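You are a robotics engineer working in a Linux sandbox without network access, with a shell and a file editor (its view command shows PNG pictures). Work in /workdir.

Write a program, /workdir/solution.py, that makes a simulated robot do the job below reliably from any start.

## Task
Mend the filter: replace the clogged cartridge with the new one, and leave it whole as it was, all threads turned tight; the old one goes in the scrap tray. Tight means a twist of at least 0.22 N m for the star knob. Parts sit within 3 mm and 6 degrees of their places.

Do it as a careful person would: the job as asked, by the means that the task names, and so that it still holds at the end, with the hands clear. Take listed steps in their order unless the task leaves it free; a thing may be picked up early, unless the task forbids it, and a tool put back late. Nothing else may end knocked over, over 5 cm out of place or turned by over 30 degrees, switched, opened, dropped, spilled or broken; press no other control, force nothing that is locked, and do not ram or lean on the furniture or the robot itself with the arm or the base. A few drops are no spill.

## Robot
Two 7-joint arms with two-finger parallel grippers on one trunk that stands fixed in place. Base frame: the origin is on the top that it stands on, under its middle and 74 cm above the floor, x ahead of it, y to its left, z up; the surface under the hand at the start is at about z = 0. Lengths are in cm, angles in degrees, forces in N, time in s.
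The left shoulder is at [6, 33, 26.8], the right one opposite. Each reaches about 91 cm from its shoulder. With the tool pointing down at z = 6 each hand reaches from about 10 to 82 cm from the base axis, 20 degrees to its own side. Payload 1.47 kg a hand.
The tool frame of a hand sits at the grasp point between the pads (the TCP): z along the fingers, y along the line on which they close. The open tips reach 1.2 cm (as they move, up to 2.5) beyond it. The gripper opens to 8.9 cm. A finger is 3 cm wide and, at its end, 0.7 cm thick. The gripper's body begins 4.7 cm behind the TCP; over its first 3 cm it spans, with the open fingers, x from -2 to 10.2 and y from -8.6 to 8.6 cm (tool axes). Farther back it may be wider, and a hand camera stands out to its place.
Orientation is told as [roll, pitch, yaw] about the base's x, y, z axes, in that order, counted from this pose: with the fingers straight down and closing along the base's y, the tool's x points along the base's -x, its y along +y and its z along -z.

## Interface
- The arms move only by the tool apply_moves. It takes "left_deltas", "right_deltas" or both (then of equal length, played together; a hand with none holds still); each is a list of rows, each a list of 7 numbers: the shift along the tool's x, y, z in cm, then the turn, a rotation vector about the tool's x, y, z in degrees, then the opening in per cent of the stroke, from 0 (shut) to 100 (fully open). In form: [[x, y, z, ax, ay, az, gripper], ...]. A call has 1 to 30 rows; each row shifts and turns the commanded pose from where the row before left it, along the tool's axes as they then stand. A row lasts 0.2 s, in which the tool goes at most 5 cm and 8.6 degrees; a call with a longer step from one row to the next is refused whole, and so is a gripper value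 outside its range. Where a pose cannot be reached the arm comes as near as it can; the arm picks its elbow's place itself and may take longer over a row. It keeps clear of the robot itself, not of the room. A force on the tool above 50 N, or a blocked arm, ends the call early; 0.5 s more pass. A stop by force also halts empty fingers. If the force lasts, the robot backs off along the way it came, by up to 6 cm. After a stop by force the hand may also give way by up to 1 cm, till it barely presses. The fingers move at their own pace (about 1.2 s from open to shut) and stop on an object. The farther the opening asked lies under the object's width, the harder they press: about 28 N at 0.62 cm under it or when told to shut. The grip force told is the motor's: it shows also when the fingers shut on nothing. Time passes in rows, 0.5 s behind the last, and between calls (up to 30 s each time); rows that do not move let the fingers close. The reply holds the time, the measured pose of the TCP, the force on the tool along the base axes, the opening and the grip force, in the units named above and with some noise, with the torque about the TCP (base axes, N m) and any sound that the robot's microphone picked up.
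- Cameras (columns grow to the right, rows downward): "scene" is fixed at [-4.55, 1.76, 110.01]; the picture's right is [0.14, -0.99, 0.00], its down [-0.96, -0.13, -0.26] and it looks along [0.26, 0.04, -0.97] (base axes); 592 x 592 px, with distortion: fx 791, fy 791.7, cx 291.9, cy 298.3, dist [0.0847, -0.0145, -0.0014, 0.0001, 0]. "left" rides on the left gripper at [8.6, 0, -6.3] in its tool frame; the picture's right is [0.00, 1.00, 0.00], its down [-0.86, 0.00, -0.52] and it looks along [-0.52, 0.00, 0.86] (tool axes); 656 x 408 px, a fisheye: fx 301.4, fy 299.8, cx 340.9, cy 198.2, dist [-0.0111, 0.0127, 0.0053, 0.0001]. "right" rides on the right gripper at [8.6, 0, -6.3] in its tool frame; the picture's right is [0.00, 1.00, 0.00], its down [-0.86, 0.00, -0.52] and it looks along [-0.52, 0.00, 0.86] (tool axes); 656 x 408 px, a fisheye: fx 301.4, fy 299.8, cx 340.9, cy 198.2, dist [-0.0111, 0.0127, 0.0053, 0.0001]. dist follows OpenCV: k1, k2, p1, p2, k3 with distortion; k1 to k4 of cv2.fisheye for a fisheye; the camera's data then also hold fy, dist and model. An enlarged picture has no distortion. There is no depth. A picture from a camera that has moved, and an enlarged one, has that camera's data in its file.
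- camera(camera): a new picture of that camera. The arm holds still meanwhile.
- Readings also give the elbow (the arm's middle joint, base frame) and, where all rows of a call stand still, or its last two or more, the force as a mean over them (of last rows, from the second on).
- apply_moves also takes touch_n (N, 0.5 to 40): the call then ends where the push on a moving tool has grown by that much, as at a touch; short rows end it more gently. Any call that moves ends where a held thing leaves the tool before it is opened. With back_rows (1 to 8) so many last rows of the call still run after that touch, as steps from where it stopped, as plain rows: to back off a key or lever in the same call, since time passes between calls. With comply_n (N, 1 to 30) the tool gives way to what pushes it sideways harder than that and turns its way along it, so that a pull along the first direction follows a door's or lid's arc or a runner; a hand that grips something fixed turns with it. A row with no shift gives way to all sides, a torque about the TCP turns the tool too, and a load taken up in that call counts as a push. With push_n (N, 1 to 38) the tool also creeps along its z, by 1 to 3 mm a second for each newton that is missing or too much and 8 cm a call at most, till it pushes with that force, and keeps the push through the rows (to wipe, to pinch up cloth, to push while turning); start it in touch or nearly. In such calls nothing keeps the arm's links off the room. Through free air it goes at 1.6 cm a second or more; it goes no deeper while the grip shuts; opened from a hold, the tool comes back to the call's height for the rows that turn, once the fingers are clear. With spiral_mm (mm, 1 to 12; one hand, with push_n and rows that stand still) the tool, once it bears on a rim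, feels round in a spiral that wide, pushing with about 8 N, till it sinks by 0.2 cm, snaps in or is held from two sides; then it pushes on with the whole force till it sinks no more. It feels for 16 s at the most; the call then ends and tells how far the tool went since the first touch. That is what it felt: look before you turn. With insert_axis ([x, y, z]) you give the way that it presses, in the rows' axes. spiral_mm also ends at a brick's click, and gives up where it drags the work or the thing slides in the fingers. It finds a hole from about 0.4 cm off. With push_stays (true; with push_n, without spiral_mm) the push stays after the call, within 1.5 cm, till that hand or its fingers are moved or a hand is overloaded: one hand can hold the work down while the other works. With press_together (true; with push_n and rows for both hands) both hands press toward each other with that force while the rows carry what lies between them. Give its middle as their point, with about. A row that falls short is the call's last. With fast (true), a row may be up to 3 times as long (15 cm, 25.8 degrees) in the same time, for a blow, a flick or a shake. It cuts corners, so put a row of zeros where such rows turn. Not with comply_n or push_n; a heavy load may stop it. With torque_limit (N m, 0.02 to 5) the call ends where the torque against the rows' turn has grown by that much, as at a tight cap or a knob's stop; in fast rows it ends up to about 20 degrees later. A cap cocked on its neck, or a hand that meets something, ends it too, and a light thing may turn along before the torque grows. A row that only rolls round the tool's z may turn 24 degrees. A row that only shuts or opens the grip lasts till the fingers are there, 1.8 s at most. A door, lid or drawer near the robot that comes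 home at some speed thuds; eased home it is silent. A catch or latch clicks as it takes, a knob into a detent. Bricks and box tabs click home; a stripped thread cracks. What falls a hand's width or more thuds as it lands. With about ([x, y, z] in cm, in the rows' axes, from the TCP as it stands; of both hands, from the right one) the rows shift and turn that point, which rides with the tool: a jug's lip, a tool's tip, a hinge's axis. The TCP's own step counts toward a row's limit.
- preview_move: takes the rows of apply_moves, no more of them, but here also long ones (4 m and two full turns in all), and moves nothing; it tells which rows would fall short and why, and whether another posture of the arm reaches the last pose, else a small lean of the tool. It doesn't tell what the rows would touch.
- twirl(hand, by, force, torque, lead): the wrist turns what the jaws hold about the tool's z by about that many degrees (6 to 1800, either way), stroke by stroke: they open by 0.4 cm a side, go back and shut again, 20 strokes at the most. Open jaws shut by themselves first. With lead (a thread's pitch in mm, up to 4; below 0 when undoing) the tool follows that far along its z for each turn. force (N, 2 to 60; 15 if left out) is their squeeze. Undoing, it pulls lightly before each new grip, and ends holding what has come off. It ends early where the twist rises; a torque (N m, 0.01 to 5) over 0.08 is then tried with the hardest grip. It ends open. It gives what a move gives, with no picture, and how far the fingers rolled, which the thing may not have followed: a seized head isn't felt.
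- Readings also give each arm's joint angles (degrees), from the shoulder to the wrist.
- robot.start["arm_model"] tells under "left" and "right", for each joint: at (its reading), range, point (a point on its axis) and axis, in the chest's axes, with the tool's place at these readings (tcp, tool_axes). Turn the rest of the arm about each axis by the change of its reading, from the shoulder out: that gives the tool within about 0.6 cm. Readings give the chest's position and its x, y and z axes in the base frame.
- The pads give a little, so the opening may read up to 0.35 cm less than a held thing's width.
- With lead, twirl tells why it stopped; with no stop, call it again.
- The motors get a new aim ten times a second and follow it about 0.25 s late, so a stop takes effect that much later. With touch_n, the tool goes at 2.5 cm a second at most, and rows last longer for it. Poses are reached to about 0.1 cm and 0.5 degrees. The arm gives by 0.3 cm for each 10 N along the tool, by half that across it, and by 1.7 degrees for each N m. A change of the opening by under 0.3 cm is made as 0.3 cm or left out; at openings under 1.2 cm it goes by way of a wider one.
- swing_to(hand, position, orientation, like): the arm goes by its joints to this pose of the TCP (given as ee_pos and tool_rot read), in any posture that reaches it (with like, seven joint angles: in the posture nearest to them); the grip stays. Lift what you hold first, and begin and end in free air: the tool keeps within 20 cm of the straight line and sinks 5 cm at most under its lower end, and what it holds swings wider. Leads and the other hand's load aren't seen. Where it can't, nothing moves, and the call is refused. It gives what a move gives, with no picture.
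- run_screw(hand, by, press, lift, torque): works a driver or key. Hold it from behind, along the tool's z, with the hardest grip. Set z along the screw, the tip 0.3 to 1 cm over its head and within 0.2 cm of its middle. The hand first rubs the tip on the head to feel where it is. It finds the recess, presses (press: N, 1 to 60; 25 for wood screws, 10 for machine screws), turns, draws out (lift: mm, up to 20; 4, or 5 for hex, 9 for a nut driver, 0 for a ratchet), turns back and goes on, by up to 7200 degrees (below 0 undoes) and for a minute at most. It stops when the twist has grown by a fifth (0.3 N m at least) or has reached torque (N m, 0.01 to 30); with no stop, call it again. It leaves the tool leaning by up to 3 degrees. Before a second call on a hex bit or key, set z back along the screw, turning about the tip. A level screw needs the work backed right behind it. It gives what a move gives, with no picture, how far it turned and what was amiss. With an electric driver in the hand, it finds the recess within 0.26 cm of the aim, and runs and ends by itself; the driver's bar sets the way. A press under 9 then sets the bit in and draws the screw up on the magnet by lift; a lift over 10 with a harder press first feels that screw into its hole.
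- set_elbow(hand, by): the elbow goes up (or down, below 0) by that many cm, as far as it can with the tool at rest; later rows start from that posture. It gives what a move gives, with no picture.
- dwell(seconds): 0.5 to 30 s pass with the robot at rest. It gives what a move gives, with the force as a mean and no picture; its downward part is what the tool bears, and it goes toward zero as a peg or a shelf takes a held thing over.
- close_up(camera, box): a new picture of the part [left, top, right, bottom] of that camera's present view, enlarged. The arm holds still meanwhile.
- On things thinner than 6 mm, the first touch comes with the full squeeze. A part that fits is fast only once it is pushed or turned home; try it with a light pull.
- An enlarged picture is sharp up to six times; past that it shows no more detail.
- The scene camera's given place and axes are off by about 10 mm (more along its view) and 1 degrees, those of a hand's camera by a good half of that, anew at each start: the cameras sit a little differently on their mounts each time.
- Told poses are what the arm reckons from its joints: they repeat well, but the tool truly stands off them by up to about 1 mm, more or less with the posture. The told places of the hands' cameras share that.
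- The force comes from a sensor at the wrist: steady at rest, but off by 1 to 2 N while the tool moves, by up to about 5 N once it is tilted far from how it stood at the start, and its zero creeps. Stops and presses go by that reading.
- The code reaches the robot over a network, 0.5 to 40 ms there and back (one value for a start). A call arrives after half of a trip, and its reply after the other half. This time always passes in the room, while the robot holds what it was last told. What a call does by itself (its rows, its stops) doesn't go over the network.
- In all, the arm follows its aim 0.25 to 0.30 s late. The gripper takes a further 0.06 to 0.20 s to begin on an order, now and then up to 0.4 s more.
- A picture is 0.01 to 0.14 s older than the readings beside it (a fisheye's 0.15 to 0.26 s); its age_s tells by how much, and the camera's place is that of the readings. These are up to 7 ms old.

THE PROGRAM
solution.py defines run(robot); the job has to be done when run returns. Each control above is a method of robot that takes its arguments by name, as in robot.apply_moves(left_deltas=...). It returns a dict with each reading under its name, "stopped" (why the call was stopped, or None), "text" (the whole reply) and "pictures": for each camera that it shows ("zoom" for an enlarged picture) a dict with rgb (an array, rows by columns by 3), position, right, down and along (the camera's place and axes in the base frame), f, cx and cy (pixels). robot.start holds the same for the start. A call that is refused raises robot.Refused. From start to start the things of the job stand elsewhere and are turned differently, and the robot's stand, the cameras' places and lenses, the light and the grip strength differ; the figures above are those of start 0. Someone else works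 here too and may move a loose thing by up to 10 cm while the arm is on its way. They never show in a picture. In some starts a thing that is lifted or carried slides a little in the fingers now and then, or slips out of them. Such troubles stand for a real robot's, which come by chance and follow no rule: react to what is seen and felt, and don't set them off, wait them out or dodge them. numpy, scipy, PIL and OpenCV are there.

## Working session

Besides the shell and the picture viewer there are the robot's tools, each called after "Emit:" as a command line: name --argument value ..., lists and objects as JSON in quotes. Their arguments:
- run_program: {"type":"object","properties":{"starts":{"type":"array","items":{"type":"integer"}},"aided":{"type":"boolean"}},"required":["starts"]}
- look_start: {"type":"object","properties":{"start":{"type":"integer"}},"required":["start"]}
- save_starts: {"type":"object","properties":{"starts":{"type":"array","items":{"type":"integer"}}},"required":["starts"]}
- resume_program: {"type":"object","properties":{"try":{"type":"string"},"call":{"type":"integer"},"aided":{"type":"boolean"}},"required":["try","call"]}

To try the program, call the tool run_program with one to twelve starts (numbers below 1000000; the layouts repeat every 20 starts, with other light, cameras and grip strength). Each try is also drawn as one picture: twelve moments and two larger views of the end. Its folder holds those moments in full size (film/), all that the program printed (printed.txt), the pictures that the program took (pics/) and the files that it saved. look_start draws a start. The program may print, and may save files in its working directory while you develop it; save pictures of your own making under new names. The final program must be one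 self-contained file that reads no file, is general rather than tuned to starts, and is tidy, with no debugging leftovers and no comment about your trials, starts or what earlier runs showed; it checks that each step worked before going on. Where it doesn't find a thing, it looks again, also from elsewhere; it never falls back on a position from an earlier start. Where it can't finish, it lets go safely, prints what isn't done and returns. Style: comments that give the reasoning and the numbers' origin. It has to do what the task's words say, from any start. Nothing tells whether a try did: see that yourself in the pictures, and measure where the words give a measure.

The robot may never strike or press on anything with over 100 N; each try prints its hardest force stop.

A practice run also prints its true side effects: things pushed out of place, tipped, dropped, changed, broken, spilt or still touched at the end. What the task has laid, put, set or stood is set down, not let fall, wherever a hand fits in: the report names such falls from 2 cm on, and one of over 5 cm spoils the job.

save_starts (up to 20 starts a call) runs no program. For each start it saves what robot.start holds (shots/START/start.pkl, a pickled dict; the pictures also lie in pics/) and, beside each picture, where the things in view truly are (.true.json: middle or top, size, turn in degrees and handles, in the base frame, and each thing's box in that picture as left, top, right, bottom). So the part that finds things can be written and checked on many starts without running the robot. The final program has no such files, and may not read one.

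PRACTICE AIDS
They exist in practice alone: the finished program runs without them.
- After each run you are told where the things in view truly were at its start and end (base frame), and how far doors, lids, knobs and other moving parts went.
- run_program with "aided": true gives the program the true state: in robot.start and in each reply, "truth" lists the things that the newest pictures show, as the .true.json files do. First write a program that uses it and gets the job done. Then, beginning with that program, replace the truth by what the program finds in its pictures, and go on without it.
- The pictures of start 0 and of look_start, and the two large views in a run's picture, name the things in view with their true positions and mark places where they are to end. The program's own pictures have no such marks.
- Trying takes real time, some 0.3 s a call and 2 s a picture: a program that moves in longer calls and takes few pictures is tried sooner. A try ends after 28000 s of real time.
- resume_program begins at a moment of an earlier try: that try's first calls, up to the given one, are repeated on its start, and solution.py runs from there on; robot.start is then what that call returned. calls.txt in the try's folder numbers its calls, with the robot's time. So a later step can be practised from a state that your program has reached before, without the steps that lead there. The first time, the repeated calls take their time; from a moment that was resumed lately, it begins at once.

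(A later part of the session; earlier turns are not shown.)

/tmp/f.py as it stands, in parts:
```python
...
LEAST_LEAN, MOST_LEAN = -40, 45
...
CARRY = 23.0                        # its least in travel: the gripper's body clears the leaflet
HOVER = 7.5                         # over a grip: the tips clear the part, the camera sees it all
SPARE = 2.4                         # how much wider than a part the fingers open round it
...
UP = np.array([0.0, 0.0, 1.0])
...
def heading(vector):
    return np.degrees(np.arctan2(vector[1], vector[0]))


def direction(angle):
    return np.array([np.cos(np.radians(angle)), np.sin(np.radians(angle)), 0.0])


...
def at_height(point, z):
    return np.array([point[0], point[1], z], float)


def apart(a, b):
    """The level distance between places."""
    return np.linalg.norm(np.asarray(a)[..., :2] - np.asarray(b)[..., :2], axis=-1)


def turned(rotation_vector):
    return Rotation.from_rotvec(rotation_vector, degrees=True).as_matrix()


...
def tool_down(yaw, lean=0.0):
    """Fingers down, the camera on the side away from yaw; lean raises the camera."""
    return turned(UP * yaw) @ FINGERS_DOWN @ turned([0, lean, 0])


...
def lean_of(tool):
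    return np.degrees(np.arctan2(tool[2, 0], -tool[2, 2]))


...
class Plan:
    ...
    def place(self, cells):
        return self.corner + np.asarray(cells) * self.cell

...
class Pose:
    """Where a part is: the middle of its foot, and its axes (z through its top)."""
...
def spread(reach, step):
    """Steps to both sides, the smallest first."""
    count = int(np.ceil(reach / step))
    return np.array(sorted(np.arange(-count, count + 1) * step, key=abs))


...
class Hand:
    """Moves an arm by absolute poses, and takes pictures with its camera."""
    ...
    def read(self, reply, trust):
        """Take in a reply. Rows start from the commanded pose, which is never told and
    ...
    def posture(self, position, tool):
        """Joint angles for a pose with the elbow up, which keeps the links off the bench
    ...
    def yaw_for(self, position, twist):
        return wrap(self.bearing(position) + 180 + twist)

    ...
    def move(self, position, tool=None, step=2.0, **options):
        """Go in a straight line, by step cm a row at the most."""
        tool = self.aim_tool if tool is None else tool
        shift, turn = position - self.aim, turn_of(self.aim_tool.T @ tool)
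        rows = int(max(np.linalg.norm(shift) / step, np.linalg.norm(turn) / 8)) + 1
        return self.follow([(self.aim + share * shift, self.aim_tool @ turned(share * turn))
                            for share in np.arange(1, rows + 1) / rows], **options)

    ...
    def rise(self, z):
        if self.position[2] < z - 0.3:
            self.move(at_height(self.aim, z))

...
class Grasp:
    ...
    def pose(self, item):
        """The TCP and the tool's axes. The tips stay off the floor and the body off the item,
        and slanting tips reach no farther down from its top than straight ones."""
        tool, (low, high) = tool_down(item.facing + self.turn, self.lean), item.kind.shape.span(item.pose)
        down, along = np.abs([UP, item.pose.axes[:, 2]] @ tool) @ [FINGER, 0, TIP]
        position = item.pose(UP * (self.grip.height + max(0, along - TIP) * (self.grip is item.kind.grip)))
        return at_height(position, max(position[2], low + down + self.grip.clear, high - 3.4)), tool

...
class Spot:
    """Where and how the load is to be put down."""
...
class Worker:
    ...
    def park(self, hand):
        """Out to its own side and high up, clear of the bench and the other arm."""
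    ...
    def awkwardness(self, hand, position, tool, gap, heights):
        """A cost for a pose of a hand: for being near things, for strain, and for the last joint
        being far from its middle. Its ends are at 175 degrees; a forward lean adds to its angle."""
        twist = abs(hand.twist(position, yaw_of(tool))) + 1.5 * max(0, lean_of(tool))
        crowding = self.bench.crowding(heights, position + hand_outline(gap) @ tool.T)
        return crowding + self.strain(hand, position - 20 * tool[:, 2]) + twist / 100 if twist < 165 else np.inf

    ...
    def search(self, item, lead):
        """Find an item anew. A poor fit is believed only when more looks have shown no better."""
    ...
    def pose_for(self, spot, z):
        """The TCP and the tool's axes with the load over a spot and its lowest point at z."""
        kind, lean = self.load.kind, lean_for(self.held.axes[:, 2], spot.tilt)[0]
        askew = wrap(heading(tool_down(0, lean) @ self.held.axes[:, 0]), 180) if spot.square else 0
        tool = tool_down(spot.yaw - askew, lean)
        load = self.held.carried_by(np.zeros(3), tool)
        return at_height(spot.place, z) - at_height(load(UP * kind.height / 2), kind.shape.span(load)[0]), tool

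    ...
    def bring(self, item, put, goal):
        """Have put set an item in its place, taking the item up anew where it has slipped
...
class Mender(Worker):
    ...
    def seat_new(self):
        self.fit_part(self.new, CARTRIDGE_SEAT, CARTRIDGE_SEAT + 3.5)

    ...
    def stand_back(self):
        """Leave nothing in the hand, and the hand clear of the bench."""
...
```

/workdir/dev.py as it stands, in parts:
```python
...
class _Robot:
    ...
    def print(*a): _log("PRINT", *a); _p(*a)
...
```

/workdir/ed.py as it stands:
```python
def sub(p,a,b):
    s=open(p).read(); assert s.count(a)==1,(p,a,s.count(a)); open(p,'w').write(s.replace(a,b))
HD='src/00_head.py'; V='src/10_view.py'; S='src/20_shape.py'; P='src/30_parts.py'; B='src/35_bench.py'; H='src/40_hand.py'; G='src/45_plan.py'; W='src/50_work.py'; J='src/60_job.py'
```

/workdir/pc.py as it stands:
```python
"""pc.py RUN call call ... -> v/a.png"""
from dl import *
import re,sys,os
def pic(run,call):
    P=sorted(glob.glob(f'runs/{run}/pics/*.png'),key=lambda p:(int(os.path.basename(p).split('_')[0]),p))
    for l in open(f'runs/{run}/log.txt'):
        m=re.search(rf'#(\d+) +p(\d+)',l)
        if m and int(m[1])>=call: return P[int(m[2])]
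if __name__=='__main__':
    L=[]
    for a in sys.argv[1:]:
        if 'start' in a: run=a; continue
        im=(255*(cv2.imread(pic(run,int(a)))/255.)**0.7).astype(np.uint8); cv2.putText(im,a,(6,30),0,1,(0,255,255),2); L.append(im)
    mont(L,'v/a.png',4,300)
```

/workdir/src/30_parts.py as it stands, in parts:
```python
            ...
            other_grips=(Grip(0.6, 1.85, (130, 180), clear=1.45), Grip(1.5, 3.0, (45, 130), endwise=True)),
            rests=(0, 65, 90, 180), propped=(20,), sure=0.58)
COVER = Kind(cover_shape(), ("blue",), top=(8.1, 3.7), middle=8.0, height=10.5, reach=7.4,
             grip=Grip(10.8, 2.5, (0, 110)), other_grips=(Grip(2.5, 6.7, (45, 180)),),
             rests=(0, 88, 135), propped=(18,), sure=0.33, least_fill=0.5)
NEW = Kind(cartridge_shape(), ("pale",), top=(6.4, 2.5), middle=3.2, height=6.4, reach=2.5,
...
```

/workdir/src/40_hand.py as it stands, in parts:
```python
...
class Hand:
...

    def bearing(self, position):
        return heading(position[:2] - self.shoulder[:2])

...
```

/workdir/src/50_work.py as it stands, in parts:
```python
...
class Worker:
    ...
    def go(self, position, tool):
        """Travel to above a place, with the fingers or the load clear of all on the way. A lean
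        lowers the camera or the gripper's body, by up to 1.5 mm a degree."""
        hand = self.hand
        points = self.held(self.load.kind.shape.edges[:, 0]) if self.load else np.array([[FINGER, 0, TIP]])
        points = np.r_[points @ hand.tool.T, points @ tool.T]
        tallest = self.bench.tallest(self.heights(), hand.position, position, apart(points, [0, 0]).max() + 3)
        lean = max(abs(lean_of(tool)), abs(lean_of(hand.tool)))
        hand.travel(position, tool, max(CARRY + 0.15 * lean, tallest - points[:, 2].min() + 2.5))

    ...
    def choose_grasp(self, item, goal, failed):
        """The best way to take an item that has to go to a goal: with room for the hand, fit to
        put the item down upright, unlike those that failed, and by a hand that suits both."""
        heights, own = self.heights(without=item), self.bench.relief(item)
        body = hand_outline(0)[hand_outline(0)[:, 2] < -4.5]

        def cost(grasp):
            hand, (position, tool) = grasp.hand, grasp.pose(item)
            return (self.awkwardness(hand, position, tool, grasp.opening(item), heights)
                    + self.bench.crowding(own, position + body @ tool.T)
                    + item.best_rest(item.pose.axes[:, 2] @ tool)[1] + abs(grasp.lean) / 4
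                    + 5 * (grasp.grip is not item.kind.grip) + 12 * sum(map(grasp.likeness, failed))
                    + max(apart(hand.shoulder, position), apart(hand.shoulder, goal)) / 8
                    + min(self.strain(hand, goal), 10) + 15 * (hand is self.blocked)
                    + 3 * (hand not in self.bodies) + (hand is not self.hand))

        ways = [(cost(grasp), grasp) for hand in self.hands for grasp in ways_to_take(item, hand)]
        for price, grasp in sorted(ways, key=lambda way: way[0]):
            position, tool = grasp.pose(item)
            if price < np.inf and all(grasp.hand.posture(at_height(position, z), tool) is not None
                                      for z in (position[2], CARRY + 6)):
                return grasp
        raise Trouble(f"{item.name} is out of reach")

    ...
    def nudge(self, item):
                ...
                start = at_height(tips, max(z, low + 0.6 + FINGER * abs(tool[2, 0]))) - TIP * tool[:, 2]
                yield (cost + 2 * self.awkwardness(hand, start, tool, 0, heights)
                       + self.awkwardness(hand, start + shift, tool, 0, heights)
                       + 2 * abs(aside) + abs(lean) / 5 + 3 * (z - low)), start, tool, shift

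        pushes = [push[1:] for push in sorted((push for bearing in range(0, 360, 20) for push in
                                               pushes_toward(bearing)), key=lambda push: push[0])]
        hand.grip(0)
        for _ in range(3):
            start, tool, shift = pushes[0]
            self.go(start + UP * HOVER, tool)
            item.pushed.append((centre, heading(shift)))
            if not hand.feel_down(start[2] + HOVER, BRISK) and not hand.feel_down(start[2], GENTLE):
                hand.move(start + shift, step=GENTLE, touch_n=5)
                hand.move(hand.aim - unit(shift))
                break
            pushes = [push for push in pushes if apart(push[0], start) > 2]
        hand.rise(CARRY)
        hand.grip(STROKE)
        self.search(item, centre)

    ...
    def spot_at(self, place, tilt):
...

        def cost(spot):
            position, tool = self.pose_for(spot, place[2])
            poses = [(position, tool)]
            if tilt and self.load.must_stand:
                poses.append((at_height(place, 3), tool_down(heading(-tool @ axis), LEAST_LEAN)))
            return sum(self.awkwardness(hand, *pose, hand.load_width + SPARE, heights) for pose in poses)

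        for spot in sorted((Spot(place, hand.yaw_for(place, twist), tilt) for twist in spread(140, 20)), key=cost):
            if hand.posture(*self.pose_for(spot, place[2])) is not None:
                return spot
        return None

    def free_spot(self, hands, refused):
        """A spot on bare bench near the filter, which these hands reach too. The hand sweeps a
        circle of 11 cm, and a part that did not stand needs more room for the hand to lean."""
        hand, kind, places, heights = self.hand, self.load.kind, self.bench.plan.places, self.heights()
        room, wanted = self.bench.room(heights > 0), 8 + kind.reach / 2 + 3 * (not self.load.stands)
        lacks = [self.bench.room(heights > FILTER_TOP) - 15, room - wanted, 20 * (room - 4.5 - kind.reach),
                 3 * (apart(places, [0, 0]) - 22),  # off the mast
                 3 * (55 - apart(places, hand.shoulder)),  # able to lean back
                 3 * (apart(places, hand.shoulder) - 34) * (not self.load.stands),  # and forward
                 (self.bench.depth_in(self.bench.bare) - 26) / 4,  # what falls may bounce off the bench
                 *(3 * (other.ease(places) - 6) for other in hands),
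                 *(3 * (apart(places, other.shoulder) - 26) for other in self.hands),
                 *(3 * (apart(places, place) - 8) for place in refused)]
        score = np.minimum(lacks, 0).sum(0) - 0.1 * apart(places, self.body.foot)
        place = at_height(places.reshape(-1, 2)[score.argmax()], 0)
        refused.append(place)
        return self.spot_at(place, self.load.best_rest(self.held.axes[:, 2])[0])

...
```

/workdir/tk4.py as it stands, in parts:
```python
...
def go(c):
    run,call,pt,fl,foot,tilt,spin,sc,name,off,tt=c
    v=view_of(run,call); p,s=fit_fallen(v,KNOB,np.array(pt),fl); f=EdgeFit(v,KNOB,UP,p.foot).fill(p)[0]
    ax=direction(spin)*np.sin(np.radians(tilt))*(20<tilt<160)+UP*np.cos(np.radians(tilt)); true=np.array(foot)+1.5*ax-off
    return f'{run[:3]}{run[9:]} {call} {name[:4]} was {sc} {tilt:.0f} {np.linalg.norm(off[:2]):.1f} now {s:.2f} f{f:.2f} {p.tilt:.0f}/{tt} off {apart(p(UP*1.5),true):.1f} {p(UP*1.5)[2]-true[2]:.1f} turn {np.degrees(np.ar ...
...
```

Emit:
resume_program --try "045_start129" --call 459 --aided true

```text
start 129: the program ran to its end; ended at 1138 s after 10 calls; force stops 0; side effects: rinse cartridge is still touched; picture: runs/046_start129/film.png
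truly, at the start (base frame, cm): cartridge middle [32.4, 34.8, 3.2], turned -7.0 degrees; filter cover middle [29.0, 7.0, 7.7], turned -90.0 degrees; star knob middle [29.0, 13.2, 12.0], turned -90.0 degrees; star knob middle [29.0, 0.8, 12.0], turned -90.0 degrees; clogged cartridge middle [29.0, 7.0, 6.2], turned -90.0 degrees; scrap tray top [24.5, -20.5, 0.4], turned -121.0 degrees; leaflet middle [57.8, 4.5, 13.3], turned -95.0 degrees; scrap tray middle [24.5, -20.5, 1.5], turned -121.0 degrees
truly, at the end (base frame, cm): cartridge middle [32.4, 54.9, 29.2], turned -169.0 degrees; filter cover middle [54.0, 46.0, 5.3], turned 15.0 degrees; star knob middle [43.9, 36.0, 1.5], turned -176.0 degrees; star knob middle [38.0, 24.0, 1.5], turned 157.0 degrees; clogged cartridge middle [25.1, -20.1, 3.6], turned -118.0 degrees; scrap tray top [24.5, -20.5, 0.4], turned -121.0 degrees; white strainer block middle [25.5, -85.5, 0.7], turned -90.0 degrees
[-28.  23.   0. 179.   1. -67.   0.]
20 [35.48 48.59 19.97] [-23.8 -52.8 -21.9 181.2 -49.7   7.6  30.8] 45 time: 1129.6 / left_ee_pos: [35.48, 48.59, 19.97] / left_tool_rot: [0.0, 45.0, -151.8] / left_force: [0.6, -0.1, -0.6] / left_ft_torque: [0.04, 0.06, 0.05] / left_finger_gap: 4.8 / left_grasp_force: 27.4 / left_joint angles: [-23.8, -52.8, -21.9, 181.2, -49.7, 7.6, 30.8] / le
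16 [35.45 48.63 15.96] [-52.  -34.    0.6 181.3 -60.7 -19.4  42.4] 45 time: 1130.6 / left_ee_pos: [35.45, 48.63, 15.96] / left_tool_rot: [0.3, 45.0, -151.9] / left_force: [0.6, -0.5, -0.4] / left_ft_torque: [0.07, 0.06, 0.08] / left_finger_gap: 4.84 / left_grasp_force: 27.6 / left_joint angles: [-52.0, -34.0, 0.6, 181.3, -60.7, -19.4, 42.4] / l
12 [35.57 48.57 14.66] [-73.6 -31.2  23.7 180.9 -58.8 -31.   45.5] 45 time: 1131.3 / left_ee_pos: [35.57, 48.57, 14.66] / left_tool_rot: [0.1, 44.9, -152.0] / left_force: [1.1, -0.5, -0.1] / left_ft_torque: [0.05, 0.16, 0.11] / left_finger_gap: 4.84 / left_grasp_force: 27.4 / left_joint angles: [-73.6, -31.2, 23.7, 180.9, -58.8, -31.0, 45.5] / 
8 [35.52 48.62 14.63] [-73.5 -31.   23.3 180.9 -59.1 -31.   45.3] 45 time: 1132.1 / left_ee_pos: [35.52, 48.62, 14.63] / left_tool_rot: [0.2, 44.8, -152.0] / left_force: [0.9, -0.4, -0.3] / left_ft_torque: [0.06, 0.12, 0.09] / left_finger_gap: 4.84 / left_grasp_force: 27.2 / left_joint angles: [-73.5, -31.0, 23.3, 180.9, -59.1, -31.0, 45.3] / 
PV left hand would fall short: row 1, 2, 3 (row 1: the arm would meet the robot's body; short by 2.0 cm and 0.0 degrees; another posture of the arm reaches the last pose)
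up [35.45 48.64 29.79] [ -81.   -45.5   20.9  148.1 -124.7  -47.1  117.8] 45 time: 1134.3 / left_ee_pos: [35.45, 48.64, 29.79] / left_tool_rot: [0.1, 44.8, -152.0] / left_force: [0.8, -0.6, -0.5] / left_ft_torque: [0.09, 0.09, 0.1] / left_finger_gap: 4.84 / left_grasp_force: 26.3 / left_joint angles: [-81.0, -45.5, 20.9, 148.1, -124.7, -47.1, 117.8]
ik [-4.13067033e+01 -6.27857142e-01  1.43650518e-15  1.05206861e+02
 -1.57573082e-01  1.04427355e+02 -3.09511305e-01]
the left arm cannot get to [32. 56. 30.]
tr [32.38 54.79 29.62] [-175.   -29.6  114.4   89.9 -160.1  -94.5  156.4] -18 time: 1137.7 / left_ee_pos: [32.38, 54.79, 29.62] / left_tool_rot: [-0.4, -17.8, -140.5] / left_force: [0.6, -0.1, -0.8] / left_ft_torque: [0.03, 0.1, -0.02] / left_finger_gap: 4.84 / left_grasp_force: 27.0 / left_joint angles: [-175.0, -29.6, 114.4, 89.9, -160.1, -94.5, 15
REF it found no way there; nothing moved
```

```bash
cd /workdir; head -c 1500 runs/046_start129/printed.txt | cut -c1-420; cat > k2.py <<'E'
import glob,pickle
for f in sorted(glob.glob('src/*.py')): exec(open(f).read())
class R: start=pickle.load(open('shots/9/start.pkl','rb'))
h=Hand(R,'left')
m=h.model; print('tcp',m['tcp'],'j5/6 point',m['point'][5],'j7',m['point'][6], m['tool_axes'])
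for lean,tw in ((0,0),(45,0),(45,45),(45,90),(30,0),(-40,160),(-40,120),(-40,0)):
    print('lean',lean,'twist',tw)
    for r in (19,26,30,34,38,42,46,55,62):
        out=[]
        for z in (3,9,15,22,30):
            p=at_height(h.shoulder+r*direction(10),z); j=h.posture(p,tool_down(h.yaw_for(p,tw),lean))
            out.append('   ---     ' if j is None else f'{j[3]:4.0f}{j[4]:4.0f}{j[5]:4.0f}')
        print(r,'|'.join(out))
E
python k2.py
```

```text
at [35.57 48.68 29.8 ] [-17.2 -66.1 -12.7 170.6 -24.2  31.1  16.8] 45 1.62 times; it has an f, cx and cy of its own
posture [-2.78402754e+01 -6.53869072e+01  2.82817008e-11  1.71380804e+02
 -5.26778423e-01  2.88144463e+01  7.11127586e-01]
PV every row is in reach
24 ik [-28. -61.   0. 180.  -1.  16.   1.]
20 ik [-34. -52.  26. 180.  57.   8. -35.]
16 ik [-60. -34.   8. 180. -65. -23.  48.]
12 ik [-113.  -39.   68.  180.  -51.  -54.   51.]
8 ik [-98.  35.  76. 180.  29. -64. -37.]
5 ik [-28.  23.   0. 179.   1. -67.   0.]
20 [35.48 48.59 19.97] [-23.8 -52.8 -21.9 181.2 -49.7   7.6  30.8] 45 time: 1129.6 / left_ee_pos: [35.48, 48.59, 19.97] / left_tool_rot: [0.0, 45.0, -151.8] / left_force: [0.6, -0.1, -0.6] / left_ft_torque: [0.04, 0.06, 0.05] / left_finger_gap: 4.8 / left_grasp_force: 27.4 / left_joint angles: [-23.8, -52.8, -21.9, 181.2, -49.7, 7.6, 30.8] / le
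16 [35.45 48.63 15.96] [-52.  -34.    0.6 181.3 -60.7 -19.4  42.4] 45 time: 1130.6 / left_ee_pos: [35.45, 48.63, 15.96] / left_tool_rot: [0.3, 45.0, -151.9] / left_force: [0.6, -0.5, -0.4] / left_ft_torque: [0.07, 0.06, 0.08] / left_finger_gap: 4.84 / left_grasp_force: 27.6 / left_joint angles: [-52.0, -34.0, 0.6, 181.3, -60.7, -19.4, 42.4] / l
12 [35.57 48.57 14.66] [-73.6 -31.2  23.7 180.9 -58.8 -31.   45.5] 45 time: 1131.3 / left_ee_pos: [35.57, 48.57, 14.66] / left_tool_rot: [0.1, 44.9, -152.0] / left_force: [1.1, -0.5, -0.1] / left_ft_torque: [0.05, 0.16, 0.11] / left_finger_gap: 4.84 / left_grasp_force: 27.4 / le
tcp [34.82 30.5  14.04] j5/6 point [28.55 34.83 38.71] j7 [34.81 30.5  29.02] [[-1.e+00 -3.e-04 -1.e-03]
 [-3.e-04  1.e+00 -1.e-04]
 [ 1.e-03 -1.e-04 -1.e+00]]
lean 0 twist 0
19    ---     | 180  27  56| 174  -0  68| 163  -0  80| 148  -0  91
26  171  -0  22| 169  -0  40| 163  -0  55| 154  -0  69| 142  -0  82
30  164  -0  22| 162  -0  37| 157  -0  51| 149  -0  65| 137  -0  79
34  156  -0  23| 154  -0  37| 150  -0  49| 142  -0  63| 131  -0  76
38  148  -0  25| 146  -0  37| 142  -0  49| 135  -0  61| 124  -0  75
42  139  -0  28| 138  -0  38| 135  -0  49| 128  -0  61| 117  -0  74
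46  131  -0  31| 130  -0  40| 126  -0  50| 120  -0  62| 109  -0  74
55  109  -0  40| 108  -0  47| 105  -0  56|  98  -0  66|  87   0  79
62   89  -0  48|  88  -0  55|  84  -0  63|  77   0  73|  62   0  86
lean 45 twist 0
19    ---     |   ---     |   ---     |   ---     |   ---     
26    ---     |   ---     | 180-131 -18|   ---     | 177  -0  53
30    ---     |   ---     | 167 161  -6|   ---     | 174  -0  39
34  176   0 -72|   ---     | 180  58 -29| 180 -29  11| 170  -0  28
38  170   0 -63| 176   0 -46| 178   0 -24| 174  -0   0| 165  -0  20
42  163   0 -57| 168   0 -42| 170   0 -25| 167  -0  -5| 159  -0  14
46  157   0 -51| 161   0 -38| 162   0 -24| 160  -0  -7| 153  -0  11
55  140   0 -39| 143   0 -30| 144   0 -20| 142  -0  -7| 137  -0   8
62  125   0 -30| 128   0 -23| 129   0 -14| 128  -0  -3| 123  -0   9
lean 45 twist 45
19    ---     |   ---     | 180 -67 147| 176 -42 101| 162 -43 109
26  174 -95  42| 180 -75  47| 180 -57  58| 173 -48  70| 162 -45  81
30  167 -99  40| 172 -81  40| 173 -64  47| 169 -52  58| 159 -47  70
34  161-101  39| 165 -86  38| 166 -70  42| 163 -56  51| 154 -48  62
38  154-101  38| 157 -88  37| 159 -73  39| 156 -60  46| 149 -50  56
42  147-100  37| 150 -89  36| 151 -75  38| 150 -62  43| 143 -52  52
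46  139 -99  36| 142 -88  36| 144 -76  37| 142 -63  42| 137 -53  50
55  122 -92  34| 125 -83  35| 126 -73  36| 125 -63  40| 120 -53  47
62  108 -85  34| 111 -77  35| 111 -69  37| 110 -60  41| 105 -51  48
lean 45 twist 90
19  166 -44  56| 167 -36  69| 164 -32  82| 157 -31  96| 146 -32 108
26  156 -49  56| 157 -43  65| 155 -39  75| 149 -36  87| 140 -36  99
30  149 -51  56| 150 -45  64| 148 -41  73| 143 -38  83| 135 -38  95
34  142 -51  57| 143 -46  64| 142 -43  71| 137 -40  81| 129 -39  92
38  135 -51  58| 136 -47  64| 134 -44  71| 130 -41  80| 123 -40  90
42  127 -51  59| 128 -47  65| 127 -45  71| 123 -42  79| 115 -41  89
46  119 -51  61| 120 -47  66| 119 -45  72| 115 -43  79| 108 -41  88
55   98 -49  65|  99 -47  70|  98 -45  75|  94 -43  81|  86 -42  90
62   77 -46  71|  78 -45  75|  76 -44  80|  72 -43  86|  62 -43  95
lean 30 twist 0
19    ---     | 179 162 -20|   ---     |   ---     | 167  -0  79
26  178 -48 -94| 177 110 -16|   ---     | 179  -0  51| 164  -0  61
30    ---     | 177  80 -12| 180  47  26| 174  -0  39| 161  -0  52
34  175   0 -33| 178   0 -11| 176  -0  11| 169  -0  30| 157  -0  45
38  168   0 -29| 170   0 -11| 168  -0   6| 163  -0  24| 152  -0  40
42  161   0 -25| 162   0 -10| 161  -0   4| 156  -0  20| 146  -0  36
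46  153   0 -21| 154   0  -9| 153  -0   4| 149  -0  19| 140  -0  34
55  135   0 -12| 136  -0  -3| 135  -0   7| 131  -0  19| 124  -0  33
62  119  -0  -4| 120  -0   4| 119  -0  12| 116  -0  22| 108  -0  35
lean -40 twist 160
19  180 156   0| 180 163 -20|   ---     |   ---     | 169  35  94
26  177 139  24| 180 118  -2|   ---     | 180  58  74| 169  27  62
30  178  42 -64| 174 118  11|   ---     | 179  31  37| 167  26  50
34  169  47 -70| 165 121  13| 173  73  10| 173  37  26| 162  28  41
38  154 139  22| 157 122  13| 163  85  10| 165  44  19| 157  29  35
42  147 137  20| 150 120  13| 155  89  10| 158  50  17| 151  32  30
46  139 133  18| 142 116  13| 147  88  10| 150  53  15| 145  33  27
55  135 -30 -24| 126 103  11| 131  79  11| 133  53  16| 129  34  25
62  122  -7 -14| 114  87  11| 117  68  13| 118  47  18| 114  33  27
lean -40 twist 120
19    ---     | 180  70  97| 179  38  81| 170  37  93| 157  37 104
26  170  76  41| 173  58  49| 171  47  61| 164  42  74| 153  40  85
30  163  78  40| 166  63  45| 165  52  54| 160  45  66| 150  41  78
34  156  79  40| 159  66  43| 158  55  51| 154  47  61| 145  42  72
38  149  79  39| 152  67  43| 151  57  48| 148  49  57| 140  43  68
42  142  77  39| 144  67  42| 144  58  47| 141  50  55| 134  44  65
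46  135  75  39| 137  66  42| 137  58  47| 134  50  54| 127  45  63
55  117  69  40| 119  62  43| 119  56  47| 116  50  53| 109  44  62
62  101  63  42| 103  58  45| 102  53  49| 100  48  55|  93  43  63
lean -40 twist 0
19  151   0  63| 149   0  75| 146   0  87| 139   0 100| 128   0 114
26  136   0  68| 135   0  78| 132   0  88| 126   0 100| 115   0 113
30  127   0  71| 126   0  80| 123   0  89| 117   0 101| 107   0 113
34  118   0  75| 117   0  83| 114   0  92| 108   0 102|  98   0 115
38  108   0  79| 107   0  87| 104   0  95|  98   0 105|  87   0 118
42   97   0  84|  96   0  91|  92   0  99|  86   0 109|  74   0 121
46   84   0  90|  83   0  96|  79   0 104|  72   0 114|  56   0 128
55    ---     |   ---     |   ---     |   ---     |   ---     
62    ---     |   ---     |   ---     |   ---     |   ---     
```

```bash
cd /workdir; cat tk4.py; cat tf.py; cat dv.py | head -40; cat dl.py
```

```text
from tk import *
from multiprocessing import Pool
C=[c for c in cases if c[0][:3] in('035','036','040') and (c[8]=='star k' and np.linalg.norm(c[9][:2])<2.5 or c[7]>0.64)]
def go(c):
    run,call,pt,fl,foot,tilt,spin,sc,name,off,tt=c
    v=view_of(run,call); p,s=fit_fallen(v,KNOB,np.array(pt),fl); f=EdgeFit(v,KNOB,UP,p.foot).fill(p)[0]
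    ax=direction(spin)*np.sin(np.radians(tilt))*(20<tilt<160)+UP*np.cos(np.radians(tilt)); true=np.array(foot)+1.5*ax-off
    return f'{run[:3]}{run[9:]} {call} {name[:4]} was {sc} {tilt:.0f} {np.linalg.norm(off[:2]):.1f} now {s:.2f} f{f:.2f} {p.tilt:.0f}/{tt} off {apart(p(UP*1.5),true):.1f} {p(UP*1.5)[2]-true[2]:.1f} turn {np.degrees(np.arccos(np.clip(ax@p.axes[:,2],-1,1))):.0f}'
if __name__=='__main__':
    print(len(C))
    with Pool(2) as p: print('\n'.join(p.map(go,C,1)))
"""tf.py RUN SIDE KIND calls: redo the logged fit_fallen"""
from pc import *
def redo(run,side,kind,calls,show=True):
    st=pickle.load(open(sorted(glob.glob(f'runs/{run}/state_*.pkl'),key=lambda f:int(f.split('_')[-1][:-4]))[-1],'rb'))
    log=open(f'runs/{run}/log.txt').read().split('\n'); L=[]
    for c in calls:
        v=View(load_pic(pic(run,c)),st['mount'].get(side,np.zeros(6)))
        l=[l for l in log if re.search(rf'#{c} .*fit_fallen',l)][-1]
        m=re.search(r'fit_fallen\((\[.*?\]), \((.*?)\)\)',l); t=time.time()
        p,s=fit_fallen(v,kind,np.array(eval(m[1])),eval('['+m[2]+']'))
        print(run[-3:],c,round(s,2),p.foot.round(2),'tilt',round(p.tilt),'ear',round(np.degrees(np.arcsin(p.axes[2,0]))),'low',round(kind.shape.span(p)[0],2),f'{time.time()-t:.1f}s', l.split('TRUE')[-1])
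        L.append(overlay(v,kind.shape,p,r=25))
    return L
if __name__=='__main__':
    mont(redo(sys.argv[1],sys.argv[2],eval(sys.argv[3]),list(map(int,sys.argv[4:]))),'v/a.png',5,380)
import numpy as np, cv2, pickle, json, glob, os
def load_pic(path):
    path=path.replace('.png','')
    d=json.load(open(path+'.json')); d['rgb']=cv2.imread(path+'.png')[...,::-1].copy(); return d
def truth(s):
    T={}
    for c in ['scene','left','right']:
        for t in json.load(open(f'/workdir/shots/{s%20}/pics/000_{c}.true.json'))['things']:
            if 'centre' in t and t['name']!='star knob': T[t['name']]=t
    return T
def proj(p,P):
    P=np.atleast_2d(P); v=(P-p['position'])@np.array([p['right'],p['down'],p['along']]).T
    m=p.get('model'); k=p.get('dist')
    if m=='fisheye':
        r=np.hypot(v[:,0],v[:,1])+1e-9; t=np.arctan2(r,v[:,2]); s=t*(1+k[0]*t**2+k[1]*t**4+k[2]*t**6+k[3]*t**8)/r
        x,y=v[:,0]*s,v[:,1]*s
    else:
        x,y=v[:,0]/v[:,2],v[:,1]/v[:,2]
        if m: r2=x*x+y*y; s=1+k[0]*r2+k[1]*r2*r2; x,y=x*s,y*s
    return np.c_[p['cx']+p['f']*x,p['cy']+p.get('fy',p['f'])*y]
import glob,time
for f in sorted(glob.glob('/workdir/src/[0-3]*.py')): exec(open(f).read())
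from dv import *
from mk import mont
def overlay(view,shape,pose,gamma=0.6,im=None,col=(0,0,255),r=20):
    if im is None: im=(255*(view.rgb/255.)**gamma).astype(np.uint8)[...,::-1].copy()
    _,px,n=shape.outline(view,pose)
    for p in px: cv2.circle(im,(int(round(p[0]*16)),int(round(p[1]*16))),r,col,-1,cv2.LINE_AA,4)
    return im
KINDS={'a star knob':KNOB,'the cover':COVER,'the clogged cartridge':OLD,'the new cartridge':NEW}
NAMES={'a star knob':'star knob','the cover':'filter cover','the clogged cartridge':'clogged cartridge','the new cartridge':'cartridge'}
def drops():
    for s in (0,2,3,6,8,13):
        D=pickle.load(open(f'/workdir/runs/021_start{s}/data.pkl','rb'))
        for i,d in enumerate(D):
            c=[x for x in d['truth'] or [] if x['name']==NAMES[d['item']] and 'centre' in x and apart(x['centre'],d['near'])<3]
            if d['near'][2]>-5 and c:
                d['true']=min(c,key=lambda x:apart(x['centre'],d['near'])); d['tag']=f'{s}:{i}'
                yield d,View(d['pic'],d['mount']),KINDS[d['item']]
```

```bash
cd /workdir; cat tk.py | head -30; time python tk4.py > /tmp/before.txt; cat > e9.py <<'E'
from ed import *
sub(P,"rests=(0, 65, 90, 180), propped=(20,)","rests=(0, 65, 90, 180), propped=(20, 42, 112, 135, 158)")
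sub(P,"rests=(0, 88, 135), propped=(18,)","rests=(0, 88, 135), propped=(18, 42, 65, 112)")
sub(H,'''    def bearing(self, position):''','''    def reaches(self, position, tool):
        """Whether the arm can come straight down to a pose with the elbow up. A lean toward the
        shoulder would fold it up, or straighten the wrist till that turns over."""
        postures = (self.posture(at_height(position, z), tool) for z in np.linspace(position[2], CARRY + 6, 4))
        return all(joints is not None and abs(joints[2]) < 30 and joints[5] > 15 for joints in postures)

    def is_contorted(self):
        return abs(self.joints[2]) > 60 or self.joints[5] < 0

    def bearing(self, position):''')
sub(W,'''        hand = self.hand
        points = self.held(''','''        hand = self.hand
        if hand.is_contorted():
            self.park(hand)
        points = self.held(''')
sub(W,'''            position, tool = grasp.pose(item)
            if price < np.inf and all(grasp.hand.posture(at_height(position, z), tool) is not None
                                      for z in (position[2], CARRY + 6)):
                return grasp''','''            if price < np.inf and grasp.hand.reaches(*grasp.pose(item)):
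                return grasp''')
sub(W,'''        def cost(spot):
            position, tool = self.pose_for(spot, place[2])
            poses = [(position, tool)]
            if tilt and self.load.must_stand:
                poses.append((at_height(place, 3), tool_down(heading(-tool @ axis), LEAST_LEAN)))
            return sum(self.awkwardness(hand, *pose, hand.load_width + SPARE, heights) for pose in poses)

        for spot in sorted((Spot(place, hand.yaw_for(place, twist), tilt) for twist in spread(140, 20)), key=cost):
            if hand.posture(*self.pose_for(spot, place[2])) is not None:
                return spot
        return None
''','''        def poses(spot):
            position, tool = self.pose_for(spot, place[2])
            yield position, tool
            if tilt and self.load.must_stand:
                yield at_height(place, 3), tool_down(heading(-tool @ axis), LEAST_LEAN)

        def cost(spot):
            return sum(self.awkwardness(hand, *pose, hand.load_width + SPARE, heights) for pose in poses(spot))

        spots = sorted((Spot(place, hand.yaw_for(place, twist), tilt) for twist in spread(140, 20)), key=cost)
        return next((spot for spot in spots if all(hand.reaches(*pose) for pose in poses(spot))), None)
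''')
sub(W,'''                 3 * (apart(places, hand.shoulder) - 34) * (not self.load.stands),  # and forward
''','')
sub(W,'''        for _ in range(3):
            start, tool, shift = pushes[0]
            self.go(start + UP * HOVER, tool)
''','''        blocked = []
        for start, tool, shift in pushes:
            if any(apart(start, place) < 2 for place in blocked) or not hand.reaches(start, tool):
                continue
            self.go(start + UP * HOVER, tool)
''')
sub(W,'''                break
            pushes = [push for push in pushes if apart(push[0], start) > 2]
''','''                break
            blocked.append(start)
            if len(blocked) == 3:
                break
''')
E
python e9.py; time python tk4.py > /tmp/after.txt; paste -d'\n' /tmp/before.txt /tmp/after.txt | awk 'NR%2{a=$0;next}{split(a,x," now ");split($0,y," now "); if(x[2]!=y[2]) print a, " => ", y[2]}' | cut -c1-140;  python tf.py 045_start128 left KNOB 187 195 207 216 224 238 253 262 272 302
```

```text
from pc import *
cases=[]
for f in sorted(glob.glob('runs/0[34]*/log.txt')):
    run=f.split('/')[1]; side='left'
    for l in open(f):
        m=re.search(r'#(\d+) .*fit_fallen\((\[[^]]*3\.0\]), \((.*?)\)\) -> \(P(\[.*?\]) tilt ([\d.]+) spin (-?\d+), ([\d.]+)\) TRUE (.*) off (\[.*?\]) tilt (\d+)',l)
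        if m and float(m[7])>0.55: cases.append((run,int(m[1]),eval(m[2]),eval('['+m[3]+']'),eval(m[4]),float(m[5]),float(m[6]),float(m[7]),m[8],eval(m[9]),int(m[10])))
def view_of(run,call):
    S=sorted(glob.glob(f'runs/{run}/state_*.pkl'),key=lambda f:int(f.split('_')[-1][:-4]))
    st=pickle.load(open(S[-1],'rb')); p=pic(run,call); Ps=sorted(glob.glob(f'runs/{run}/pics/*.png'),key=lambda p:(int(os.path.basename(p).split('_')[0]),p))
    side=[q for q in Ps[:Ps.index(p)] if q.endswith(('left.png','right.png'))][-1].split('_')[-1][:-4]
    return View(load_pic(p),st['mount'][side])
if __name__=='__main__':
  R=[]
  for run,call,pt,fl,foot,tilt,spin,sc,name,off,tt in cases:
    try: v=view_of(run,call)
    except Exception as e: continue
    pose=Pose(foot,turned(UP*(spin if 20<tilt<160 else 0))@turned([0,tilt,0])); t=KNOB.shape.tones(v,pose); px=v.project(pose(KNOB.shape.inside))[None]
    d,b=sample(v.colours['dark'],px)[0],sample(v.colours['tan'],px)[0]
    ok=name=='star k' and np.linalg.norm(off[:2])<0.6 and abs(tt-tilt)<10
    R.append((ok,round(float(np.where(t,b,d).mean()),2),run[:3]+run[9:],call,sc,round(tilt),tt,int(t.sum()),round(float(b[t==1].mean()),2) if t.any() else None,round(float(d[t==0].mean()),2)))
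  pickle.dump(R,open('tk.pkl','wb'))
  G=sorted(r for r in R if r[0]); B=sorted((r for r in R if not r[0]),key=lambda r:-r[1])
  print(len(G),len(B)); print('good',[r[1] for r in G]); print('bad',[r[1] for r in B])
  for r in G[:12]+B[:14]: print(*r)
03515 169 leaf was 0.68 90 13.4 now 0.52 f0.53 11/0 off 14.6 -11.5 turn 98  =>  0.47 f0.60 41/0 off 14.9 -11.4 turn 104
03515 208 cart was 0.68 86 4.4 now 0.46 f0.95 36/0 off 1.4 -1.7 turn 87  =>  0.48 f0.94 42/0 off 1.6 -1.5 turn 88
03515 810 cart was 0.67 93 3.8 now 0.53 f1.00 26/0 off 1.3 -1.6 turn 110  =>  0.55 f0.96 40/0 off 1.1 -1.0 turn 103
03515 931 cart was 0.65 73 3.0 now 0.57 f1.00 22/0 off 1.4 -1.8 turn 72  =>  0.56 f1.00 50/0 off 1.4 -0.9 turn 100
03515 959 clog was 0.68 51 11.1 now 0.49 f0.53 27/0 off 9.7 -2.0 turn 78  =>  0.00 f0.26 51/0 off 11.3 -1.4 turn 0
03515 1375 leaf was 0.66 66 18.1 now 0.52 f0.68 23/0 off 18.9 -10.9 turn 86  =>  0.50 f0.69 56/0 off 19.4 -10.9 turn 94
03515 1686 cart was 0.65 90 2.3 now 0.54 f0.91 56/0 off 0.6 -1.8 turn 90  =>  0.59 f0.93 42/0 off 2.6 0.1 turn 73
03517 1596 filt was 0.66 90 7.5 now 0.48 f0.90 67/0 off 3.4 -2.8 turn 56  =>  0.48 f0.93 40/0 off 2.7 -3.8 turn 88
03517 1656 star was 0.68 60 7.6 now 0.49 f0.52 18/0 off 8.1 0.5 turn 71  =>  0.00 f0.37 38/0 off 8.3 0.5 turn 97
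040117 181 star was 0.6 84 0.6 now 0.70 f0.80 89/90 off 0.3 -0.5 turn 10  =>  0.59 f0.95 122/90 off 1.3 3.0 turn 43
040117 201 star was 0.66 82 0.3 now 0.61 f0.93 69/90 off 0.6 1.9 turn 13  =>  0.64 f0.90 42/90 off 1.4 -0.1 turn 112
040117 251 cart was 0.7 90 0.8 now 0.57 f1.00 64/0 off 1.2 -1.2 turn 88  =>  0.60 f0.99 48/0 off 1.4 -1.1 turn 65
128 187 0.8 [48.01 15.68  3.28] tilt 137 ear 10 low -0.08 6.0s  star k off [0.41, 0.08, 0.69] tilt 135
128 195 0.79 [47.8  15.67  3.49] tilt 137 ear 10 low 0.13 6.0s  star k off [0.12, 0.48, 0.73] tilt 135
128 207 0.83 [47.78 15.51  3.79] tilt 136 ear 10 low 0.44 5.8s  star k off [0.94, -0.1, -0.91] tilt 135
128 216 0.81 [47.99 15.65  3.3 ] tilt 137 ear 11 low -0.07 5.8s  star k off [0.44, -0.09, 0.34] tilt 135
128 224 0.82 [47.78 15.65  3.53] tilt 137 ear 10 low 0.17 5.8s  star k off [0.12, 0.42, 1.04] tilt 135
128 238 0.85 [47.68 15.49  3.74] tilt 136 ear 10 low 0.38 5.6s  star k off [1.05, 0.03, -0.97] tilt 135
128 253 0.8 [47.92 15.68  3.05] tilt 136 ear 10 low -0.31 5.3s  star k off [0.69, 0.29, -0.59] tilt 135
128 262 0.8 [47.89 15.6   3.15] tilt 137 ear 9 low -0.22 6.2s  star k off [0.25, 0.22, 0.55] tilt 135
128 272 0.84 [47.98 15.54  3.22] tilt 137 ear 10 low -0.14 5.8s  star k off [0.32, -0.06, -0.39] tilt 135
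128 302 0.85 [47.7  15.5   3.76] tilt 136 ear 10 low 0.4 5.7s  star k off [1.04, 0.03, -0.91] tilt 135
real	2m5.564s
user	4m2.989s
sys	0m0.375s

real	3m39.339s
user	7m11.606s
sys	0m0.687s
```

```bash
cd /workdir; cat > r1.py <<'E'
def body(m,H,robot):
    h=H['left']; h.opening=0; m.hand=h
    def show(t): print(t, h.position, h.joints, round(lean_of(h.tool)))
    for z in (20,16,12,8):
        h.move(at_height(h.aim,z))
    show('low'); h.rise(29.7); show('up')
    m.load,m.held,m.held_by=m.new,Pose([-2.02,-0.04,2.66],turned([0,132.9,0])),UP*3.2; h.load_width=4.75
    m.seat_new(); m.stand_back()
E
python mkres.py 045_start129 459 r1.py
```

```text
(no output)
```

Emit:
resume_program --try "045_start129" --call 459 --aided true

```text
start 129: the program crashed; ended at 3790 s after 1247 calls; force stops 0; side effects: rinse cartridge on the floor; picture: runs/047_start129/film.png
truly, at the start (base frame, cm): cartridge middle [32.4, 34.8, 3.2], turned -7.0 degrees; filter cover middle [29.0, 7.0, 7.7], turned -90.0 degrees; star knob middle [29.0, 13.2, 12.0], turned -90.0 degrees; star knob middle [29.0, 0.8, 12.0], turned -90.0 degrees; clogged cartridge middle [29.0, 7.0, 6.2], turned -90.0 degrees; scrap tray top [24.5, -20.5, 0.4], turned -121.0 degrees; leaflet middle [57.8, 4.5, 13.3], turned -95.0 degrees; scrap tray middle [24.5, -20.5, 1.5], turned -121.0 degrees
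truly, at the end (base frame, cm): cartridge middle [-11.5, 202.3, -71.5], turned 93.0 degrees; filter cover middle [54.2, 45.9, 5.3], turned 15.0 degrees; star knob middle [43.9, 36.0, 1.5], turned -176.0 degrees; star knob middle [38.0, 24.0, 1.5], turned 157.0 degrees; clogged cartridge middle [25.1, -20.1, 3.6], turned -118.0 degrees; scrap tray top [24.5, -20.5, 0.4], turned -121.0 degrees; white strainer block middle [25.5, -85.5, 0.7], turned -90.0 degrees
low [35.52 48.62 14.6 ] [-73.5 -31.1  23.8 181.2 -57.9 -31.   44.6] 45
up [35.45 48.57 29.73] [ -81.4  -46.    21.2  148.3 -124.4  -47.2  117.6] 45
Traceback (most recent call last):
  File "solution.py", line 1916, in run
    try: _run(_Robot(robot))
         ~~~~^^^^^^^^^^^^^^^
  File "solution.py", line 1937, in _run
    body(m,H,robot)
    ~~~~^^^^^^^^^^^
  File "solution.py", line 1947, in body
    m.seat_new(); m.stand_back()
    ~~~~~~~~~~^^
  File "solution.py", line 1750, in seat_new
    self.fit_part(self.new, CARTRIDGE_SEAT, CARTRIDGE_SEAT + 3.5)
    ~~~~~~~~~~~~~^^^^^^^^^^^^^^^^^^^^^^^^^^^^^^^^^^^^^^^^^^^^^^^^
  File "solution.py", line 1843, in g
    try: r = f(*a, **k)
             ~^^^^^^^^^
  File "solution.py", line 1747, in fit_part
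    self.bring(item, put, self.body.foot)
    ~~~~~~~~~~^^^^^^^^^^^^^^^^^^^^^^^^^^^
  File "solution.py", line 1501, in bring
    self.pick(item, goal)
    ~~~~~~~~~^^^^^^^^^^^^
  File "solution.py", line 1873, in g
    _dump(self); return f(self, *a, **k)
                        ~^^^^^^^^^^^^^^^
  File "solution.py", line 1843, in g
    try: r = f(*a, **k)
             ~^^^^^^^^^
  File "solution.py", line 1238, in pick
    self.make_room(item)
    ~~~~~~~~~~~~~~^^^^^^
  File "solution.py", line 1275, in make_room
    self.nudge(item)
    ~~~~~~~~~~^^^^^^
  File "solution.py", line 1843, in g
    try: r = f(*a, **k)
             ~^^^^^^^^^
  File "solution.py", line 1323, in nudge
    self.search(item, centre)
    ~~~~~~~~~~~^^^^^^^^^^^^^^
  File "solution.py", line 1873, in g
    _dump(self); return f(self, *a, **k)
                        ~^^^^^^^^^^^^^^^
  File "solution.py", line 1843, in g
    try: r = f(*a, **k)
             ~^^^^^^^^^
  File "solution.py", line 1189, in search
    raise Trouble(f"{item.name} is nowhere to be seen")
<run_path>.Trouble: the new cartridge is nowhere to be seen
```

```bash
cd /workdir; ./tl 047_start129 400 900 60 'XX| fl |pick\(| fh |let_go|lower|set_down\(' | cut -c1-130; cat > r1.py <<'E'
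def body(m,H,robot):
    k=m.knobs[1]; m.search(k,np.array([37.18,16.81,23.1])); m.bring(k,m.set_aside,m.body.foot); m.stand_back()
E
python mkres.py 045_start128 179 r1.py
```

```text
#463 PRINT low [35.52 48.62 14.6 ] [-73.5 -31.1 23.8 181.2 -57.9 -31. 44.6] 45
#464 PRINT up [35.45 48.57 29.73] [ -81.4 -46. 21.2 148.3 -124.4 -47.2 117.6] 45
#464 fit_part(new, 3.00, 6.50)
#464 fit_load(0, 3.00, 6.50)
#464 set_aside((left))
#466 check_load() -> True held P[-2.07, -0.05, 2.61] tilt 131.6 spin 0 lean 48.4 gap 4.84
#466 free ([31.0, 42.0, 0.0] yaw 140 tilt 0) 
#466 park(left)
#468 swing([14.27, 63.91, 38.0], tool(-105)) [35.48, 48.58, 34.0] gap 4.84
#470 elbow [-170.7, -12.4, 81.7, 92.7, -167.6, -89.1, 165.4]
#471 swing([14.27, 63.91, 38.0], tool(-105)) [14.28, 64.0, 37.96] gap 4.84
#473 elbow [-88.3, -16.6, 20.3, 139.3, -131.6, -80.8, 51.4]
#474 swing([30.54, 42.33, 29.75], tool(140)) [30.55, 42.34, 29.79] gap 4.8
#476 park(left)
#478 swing([14.27, 63.91, 38.0], tool(-105)) [30.54, 42.25, 34.07] gap 4.8
#479 STOP apply_moves stopped in row 13 (left hand): the held thing left the tool; the commanded pose is now the measured one
#479 SOUND heard: thud, thud
#479 !! park Slipped 
#479 !! set_aside Slipped 
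#479 !! fit_load Slipped 
#480 SOUND heard: thud, thud, thud, thud
#481 search(new, [23.54, 51.72, 35.76])
#483 elbow [-91.3, -17.4, 33.3, 113.0, -170.5, -81.8, 166.1]
#484 swing([23.54, 51.72, 34.0], tool(-133)) [23.57, 51.71, 34.02] gap 7.32
#488 ff[12.2, 37.6, 6.4] (P[11.28, 34.98, 4.02] tilt 33.4 spin 49, 0.25) TRUE star k off [-25.57, 12.31, 5.19] tilt 0
#490 ff[31.8, 17.2, 6.4] (P[31.96, 15.11, 3.3] tilt 46.3 spin 96, 0.50) TRUE star k off [-6.29, -6.59, 4.01] tilt 0
#492 ff[15.8, 69.2, 6.4] (P[14.67, 70.93, 1.44] tilt 27.2 spin -49, 0.09) TRUE star k off [-28.27, 33.82, 2.79] tilt 0
#494 elbow [-56.9, -43.9, 6.4, 134.7, 4.4, 88.9, 114.3]
#498 ff[9.8, 36.8, 6.4] (P[10.13, 36.01, 4.13] tilt 27.9 spin 83, 0.24) TRUE star k off [-27.69, 13.5, 5.46] tilt 0
#500 ff[30.2, 17.2, 6.4] (P[31.54, 15.51, 2.17] tilt 37.6 spin -136, 0.44) TRUE star k off [-7.86, -9.86, 3.2] tilt 0
#502 ff[24.6, 16.4, 6.4] (P[27.31, 14.72, 1.6] tilt 22.2 spin -129, 0.52) TRUE star k off [-11.44, -10.23, 3.06] tilt 0
#505 elbow [-27.5, -44.9, -12.3, 134.6, -8.4, 89.7, -109.4]
#509 ff[11.0, 36.0, 6.4] (P[10.43, 36.01, 4.47] tilt 22.4 spin 18, 0.23) TRUE star k off [-26.41, 12.39, 5.92] tilt 0
#511 ff[21.4, 66.4, 6.4] (P[20.28, 69.4, 2.15] tilt 31.1 spin -89, 0.13) TRUE star k off [-23.6, 31.75, 3.39] tilt 0
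#513 ff[31.4, 66.4, 6.4] (P[31.09, 69.23, 1.61] tilt 27.6 spin -106, 0.12) TRUE filter off [-23.52, 21.9, -0.85] tilt 0
#515 elbow [0.8, -28.4, 26.0, 122.3, 12.2, 84.0, -12.1]
#519 ff[13.8, 27.6, 6.4] (P[14.08, 24.77, 10.04] tilt 43.4 spin -28, 0.36) TRUE star k off [-21.98, -0.27, 10.86] tilt 0
#521 ff[28.6, 61.6, 6.4] (P[28.74, 66.24, 4.1] tilt 56.4 spin -82, 0.16) TRUE filter off [-25.08, 17.7, 0.57] tilt 0
#523 ff[29.0, 11.2, 6.4] (P[26.92, 12.4, 1.13] tilt 20.4 spin -28, 0.33) TRUE star k off [-10.1, -12.12, 2.63] tilt 0
#525 elbow [23.7, -25.4, 8.9, 122.8, 3.7, 82.3, 116.2]
#529 ff[11.4, 28.8, 6.4] (P[10.32, 30.1, 2.79] tilt 31.7 spin -14, 0.25) TRUE star k off [-26.04, 5.69, 4.01] tilt 0
#531 ff[27.4, 13.6, 6.4] (P[26.51, 13.01, 2.6] tilt 18.6 spin 96, 0.39) TRUE star k off [-10.51, -10.68, 4.13] tilt 0
#533 ff[32.6, 13.2, 6.4] (P[32.51, 13.7, 7.99] tilt 164.2 spin -27, 0.40) TRUE star k off [-5.49, -11.18, 3.41] tilt 0
#536 elbow [57.0, -26.3, -17.1, 122.6, -7.5, 82.8, -112.3]
#540 ff[11.8, 29.6, 6.4] (P[10.04, 32.43, 3.65] tilt 33.6 spin -49, 0.21) TRUE star k off [-26.81, 7.09, 4.82] tilt 0
#542 ff[33.0, 60.8, 6.4] (P[35.42, 68.85, 2.4] tilt 55.4 spin -94, 0.13) TRUE filter off [-18.96, 20.32, -1.09] tilt 0
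#544 ff[19.0, 62.0, 6.4] (P[15.0, 68.51, 2.78] tilt 61.2 spin -79, 0.21) TRUE star k off [-28.36, 29.76, 2.82] tilt 0
#546 elbow [37.9, 16.0, -21.8, 79.6, 5.7, 85.7, -3.9]
#550 ff[17.8, 28.4, 6.4] (P[13.95, 32.66, 4.55] tilt 57.5 spin -30, 0.23) TRUE star k off [-21.71, 7.33, 4.76] tilt 0
#552 ff[63.4, 41.2, 6.4] (P[61.64, 41.87, 2.67] tilt 36.3 spin -86, 0.20) TRUE filter off [7.58, -5.92, -0.05] tilt 0
#554 ff[59.4, 32.0, 6.4] (P[58.09, 32.52, 2.89] tilt 30.3 spin -55, 0.30) TRUE filter off [4.83, -14.7, 0.35] tilt 0
#556 elbow [48.7, 17.6, -35.8, 79.7, 10.4, 85.8, 113.3]
#560 ff[35.4, 13.2, 6.4] (P[32.78, 12.16, 3.99] tilt 35.3 spin 35, 0.32) TRUE star k off [-3.71, -10.77, 5.1] tilt 0
#562 ff[35.0, 4.8, 6.4] (P[33.3, 2.71, 2.27] tilt 37.3 spin 48, 0.40) TRUE star k off [-3.41, -19.84, 3.31] tilt 0
#564 ff[1.4, -8.4, 6.4] (P[-5.77, -11.84, 2.32] tilt 63.1 spin 33, 0.10) TRUE clogge off [-28.47, 9.81, 0.17] tilt 0
#570 ff[36.2, 61.6, 6.4] (P[35.06, 68.36, 2.6] tilt 56.1 spin -77, 0.16) TRUE filter off [-18.56, 19.86, -0.92] tilt 0
#572 ff[22.6, 61.2, 6.4] (P[18.49, 68.88, 2.58] tilt 65.3 spin -62, 0.04) TRUE star k off [-24.03, 30.33, 2.42] tilt 0
#574 ff[49.0, 60.4, 6.4] (P[49.23, 67.11, 3.36] tilt 54.7 spin -94, 0.14) TRUE filter off [-5.16, 18.6, -0.09] tilt 0
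#577 elbow [3.5, -6.4, -26.7, 104.7, -2.8, 81.1, 2.6]
#581 ff[16.2, 36.4, 6.4] (P[12.85, 33.21, 4.21] tilt 47.3 spin 25, 0.33) TRUE star k off [-23.01, 10.2, 4.88] tilt 0
```

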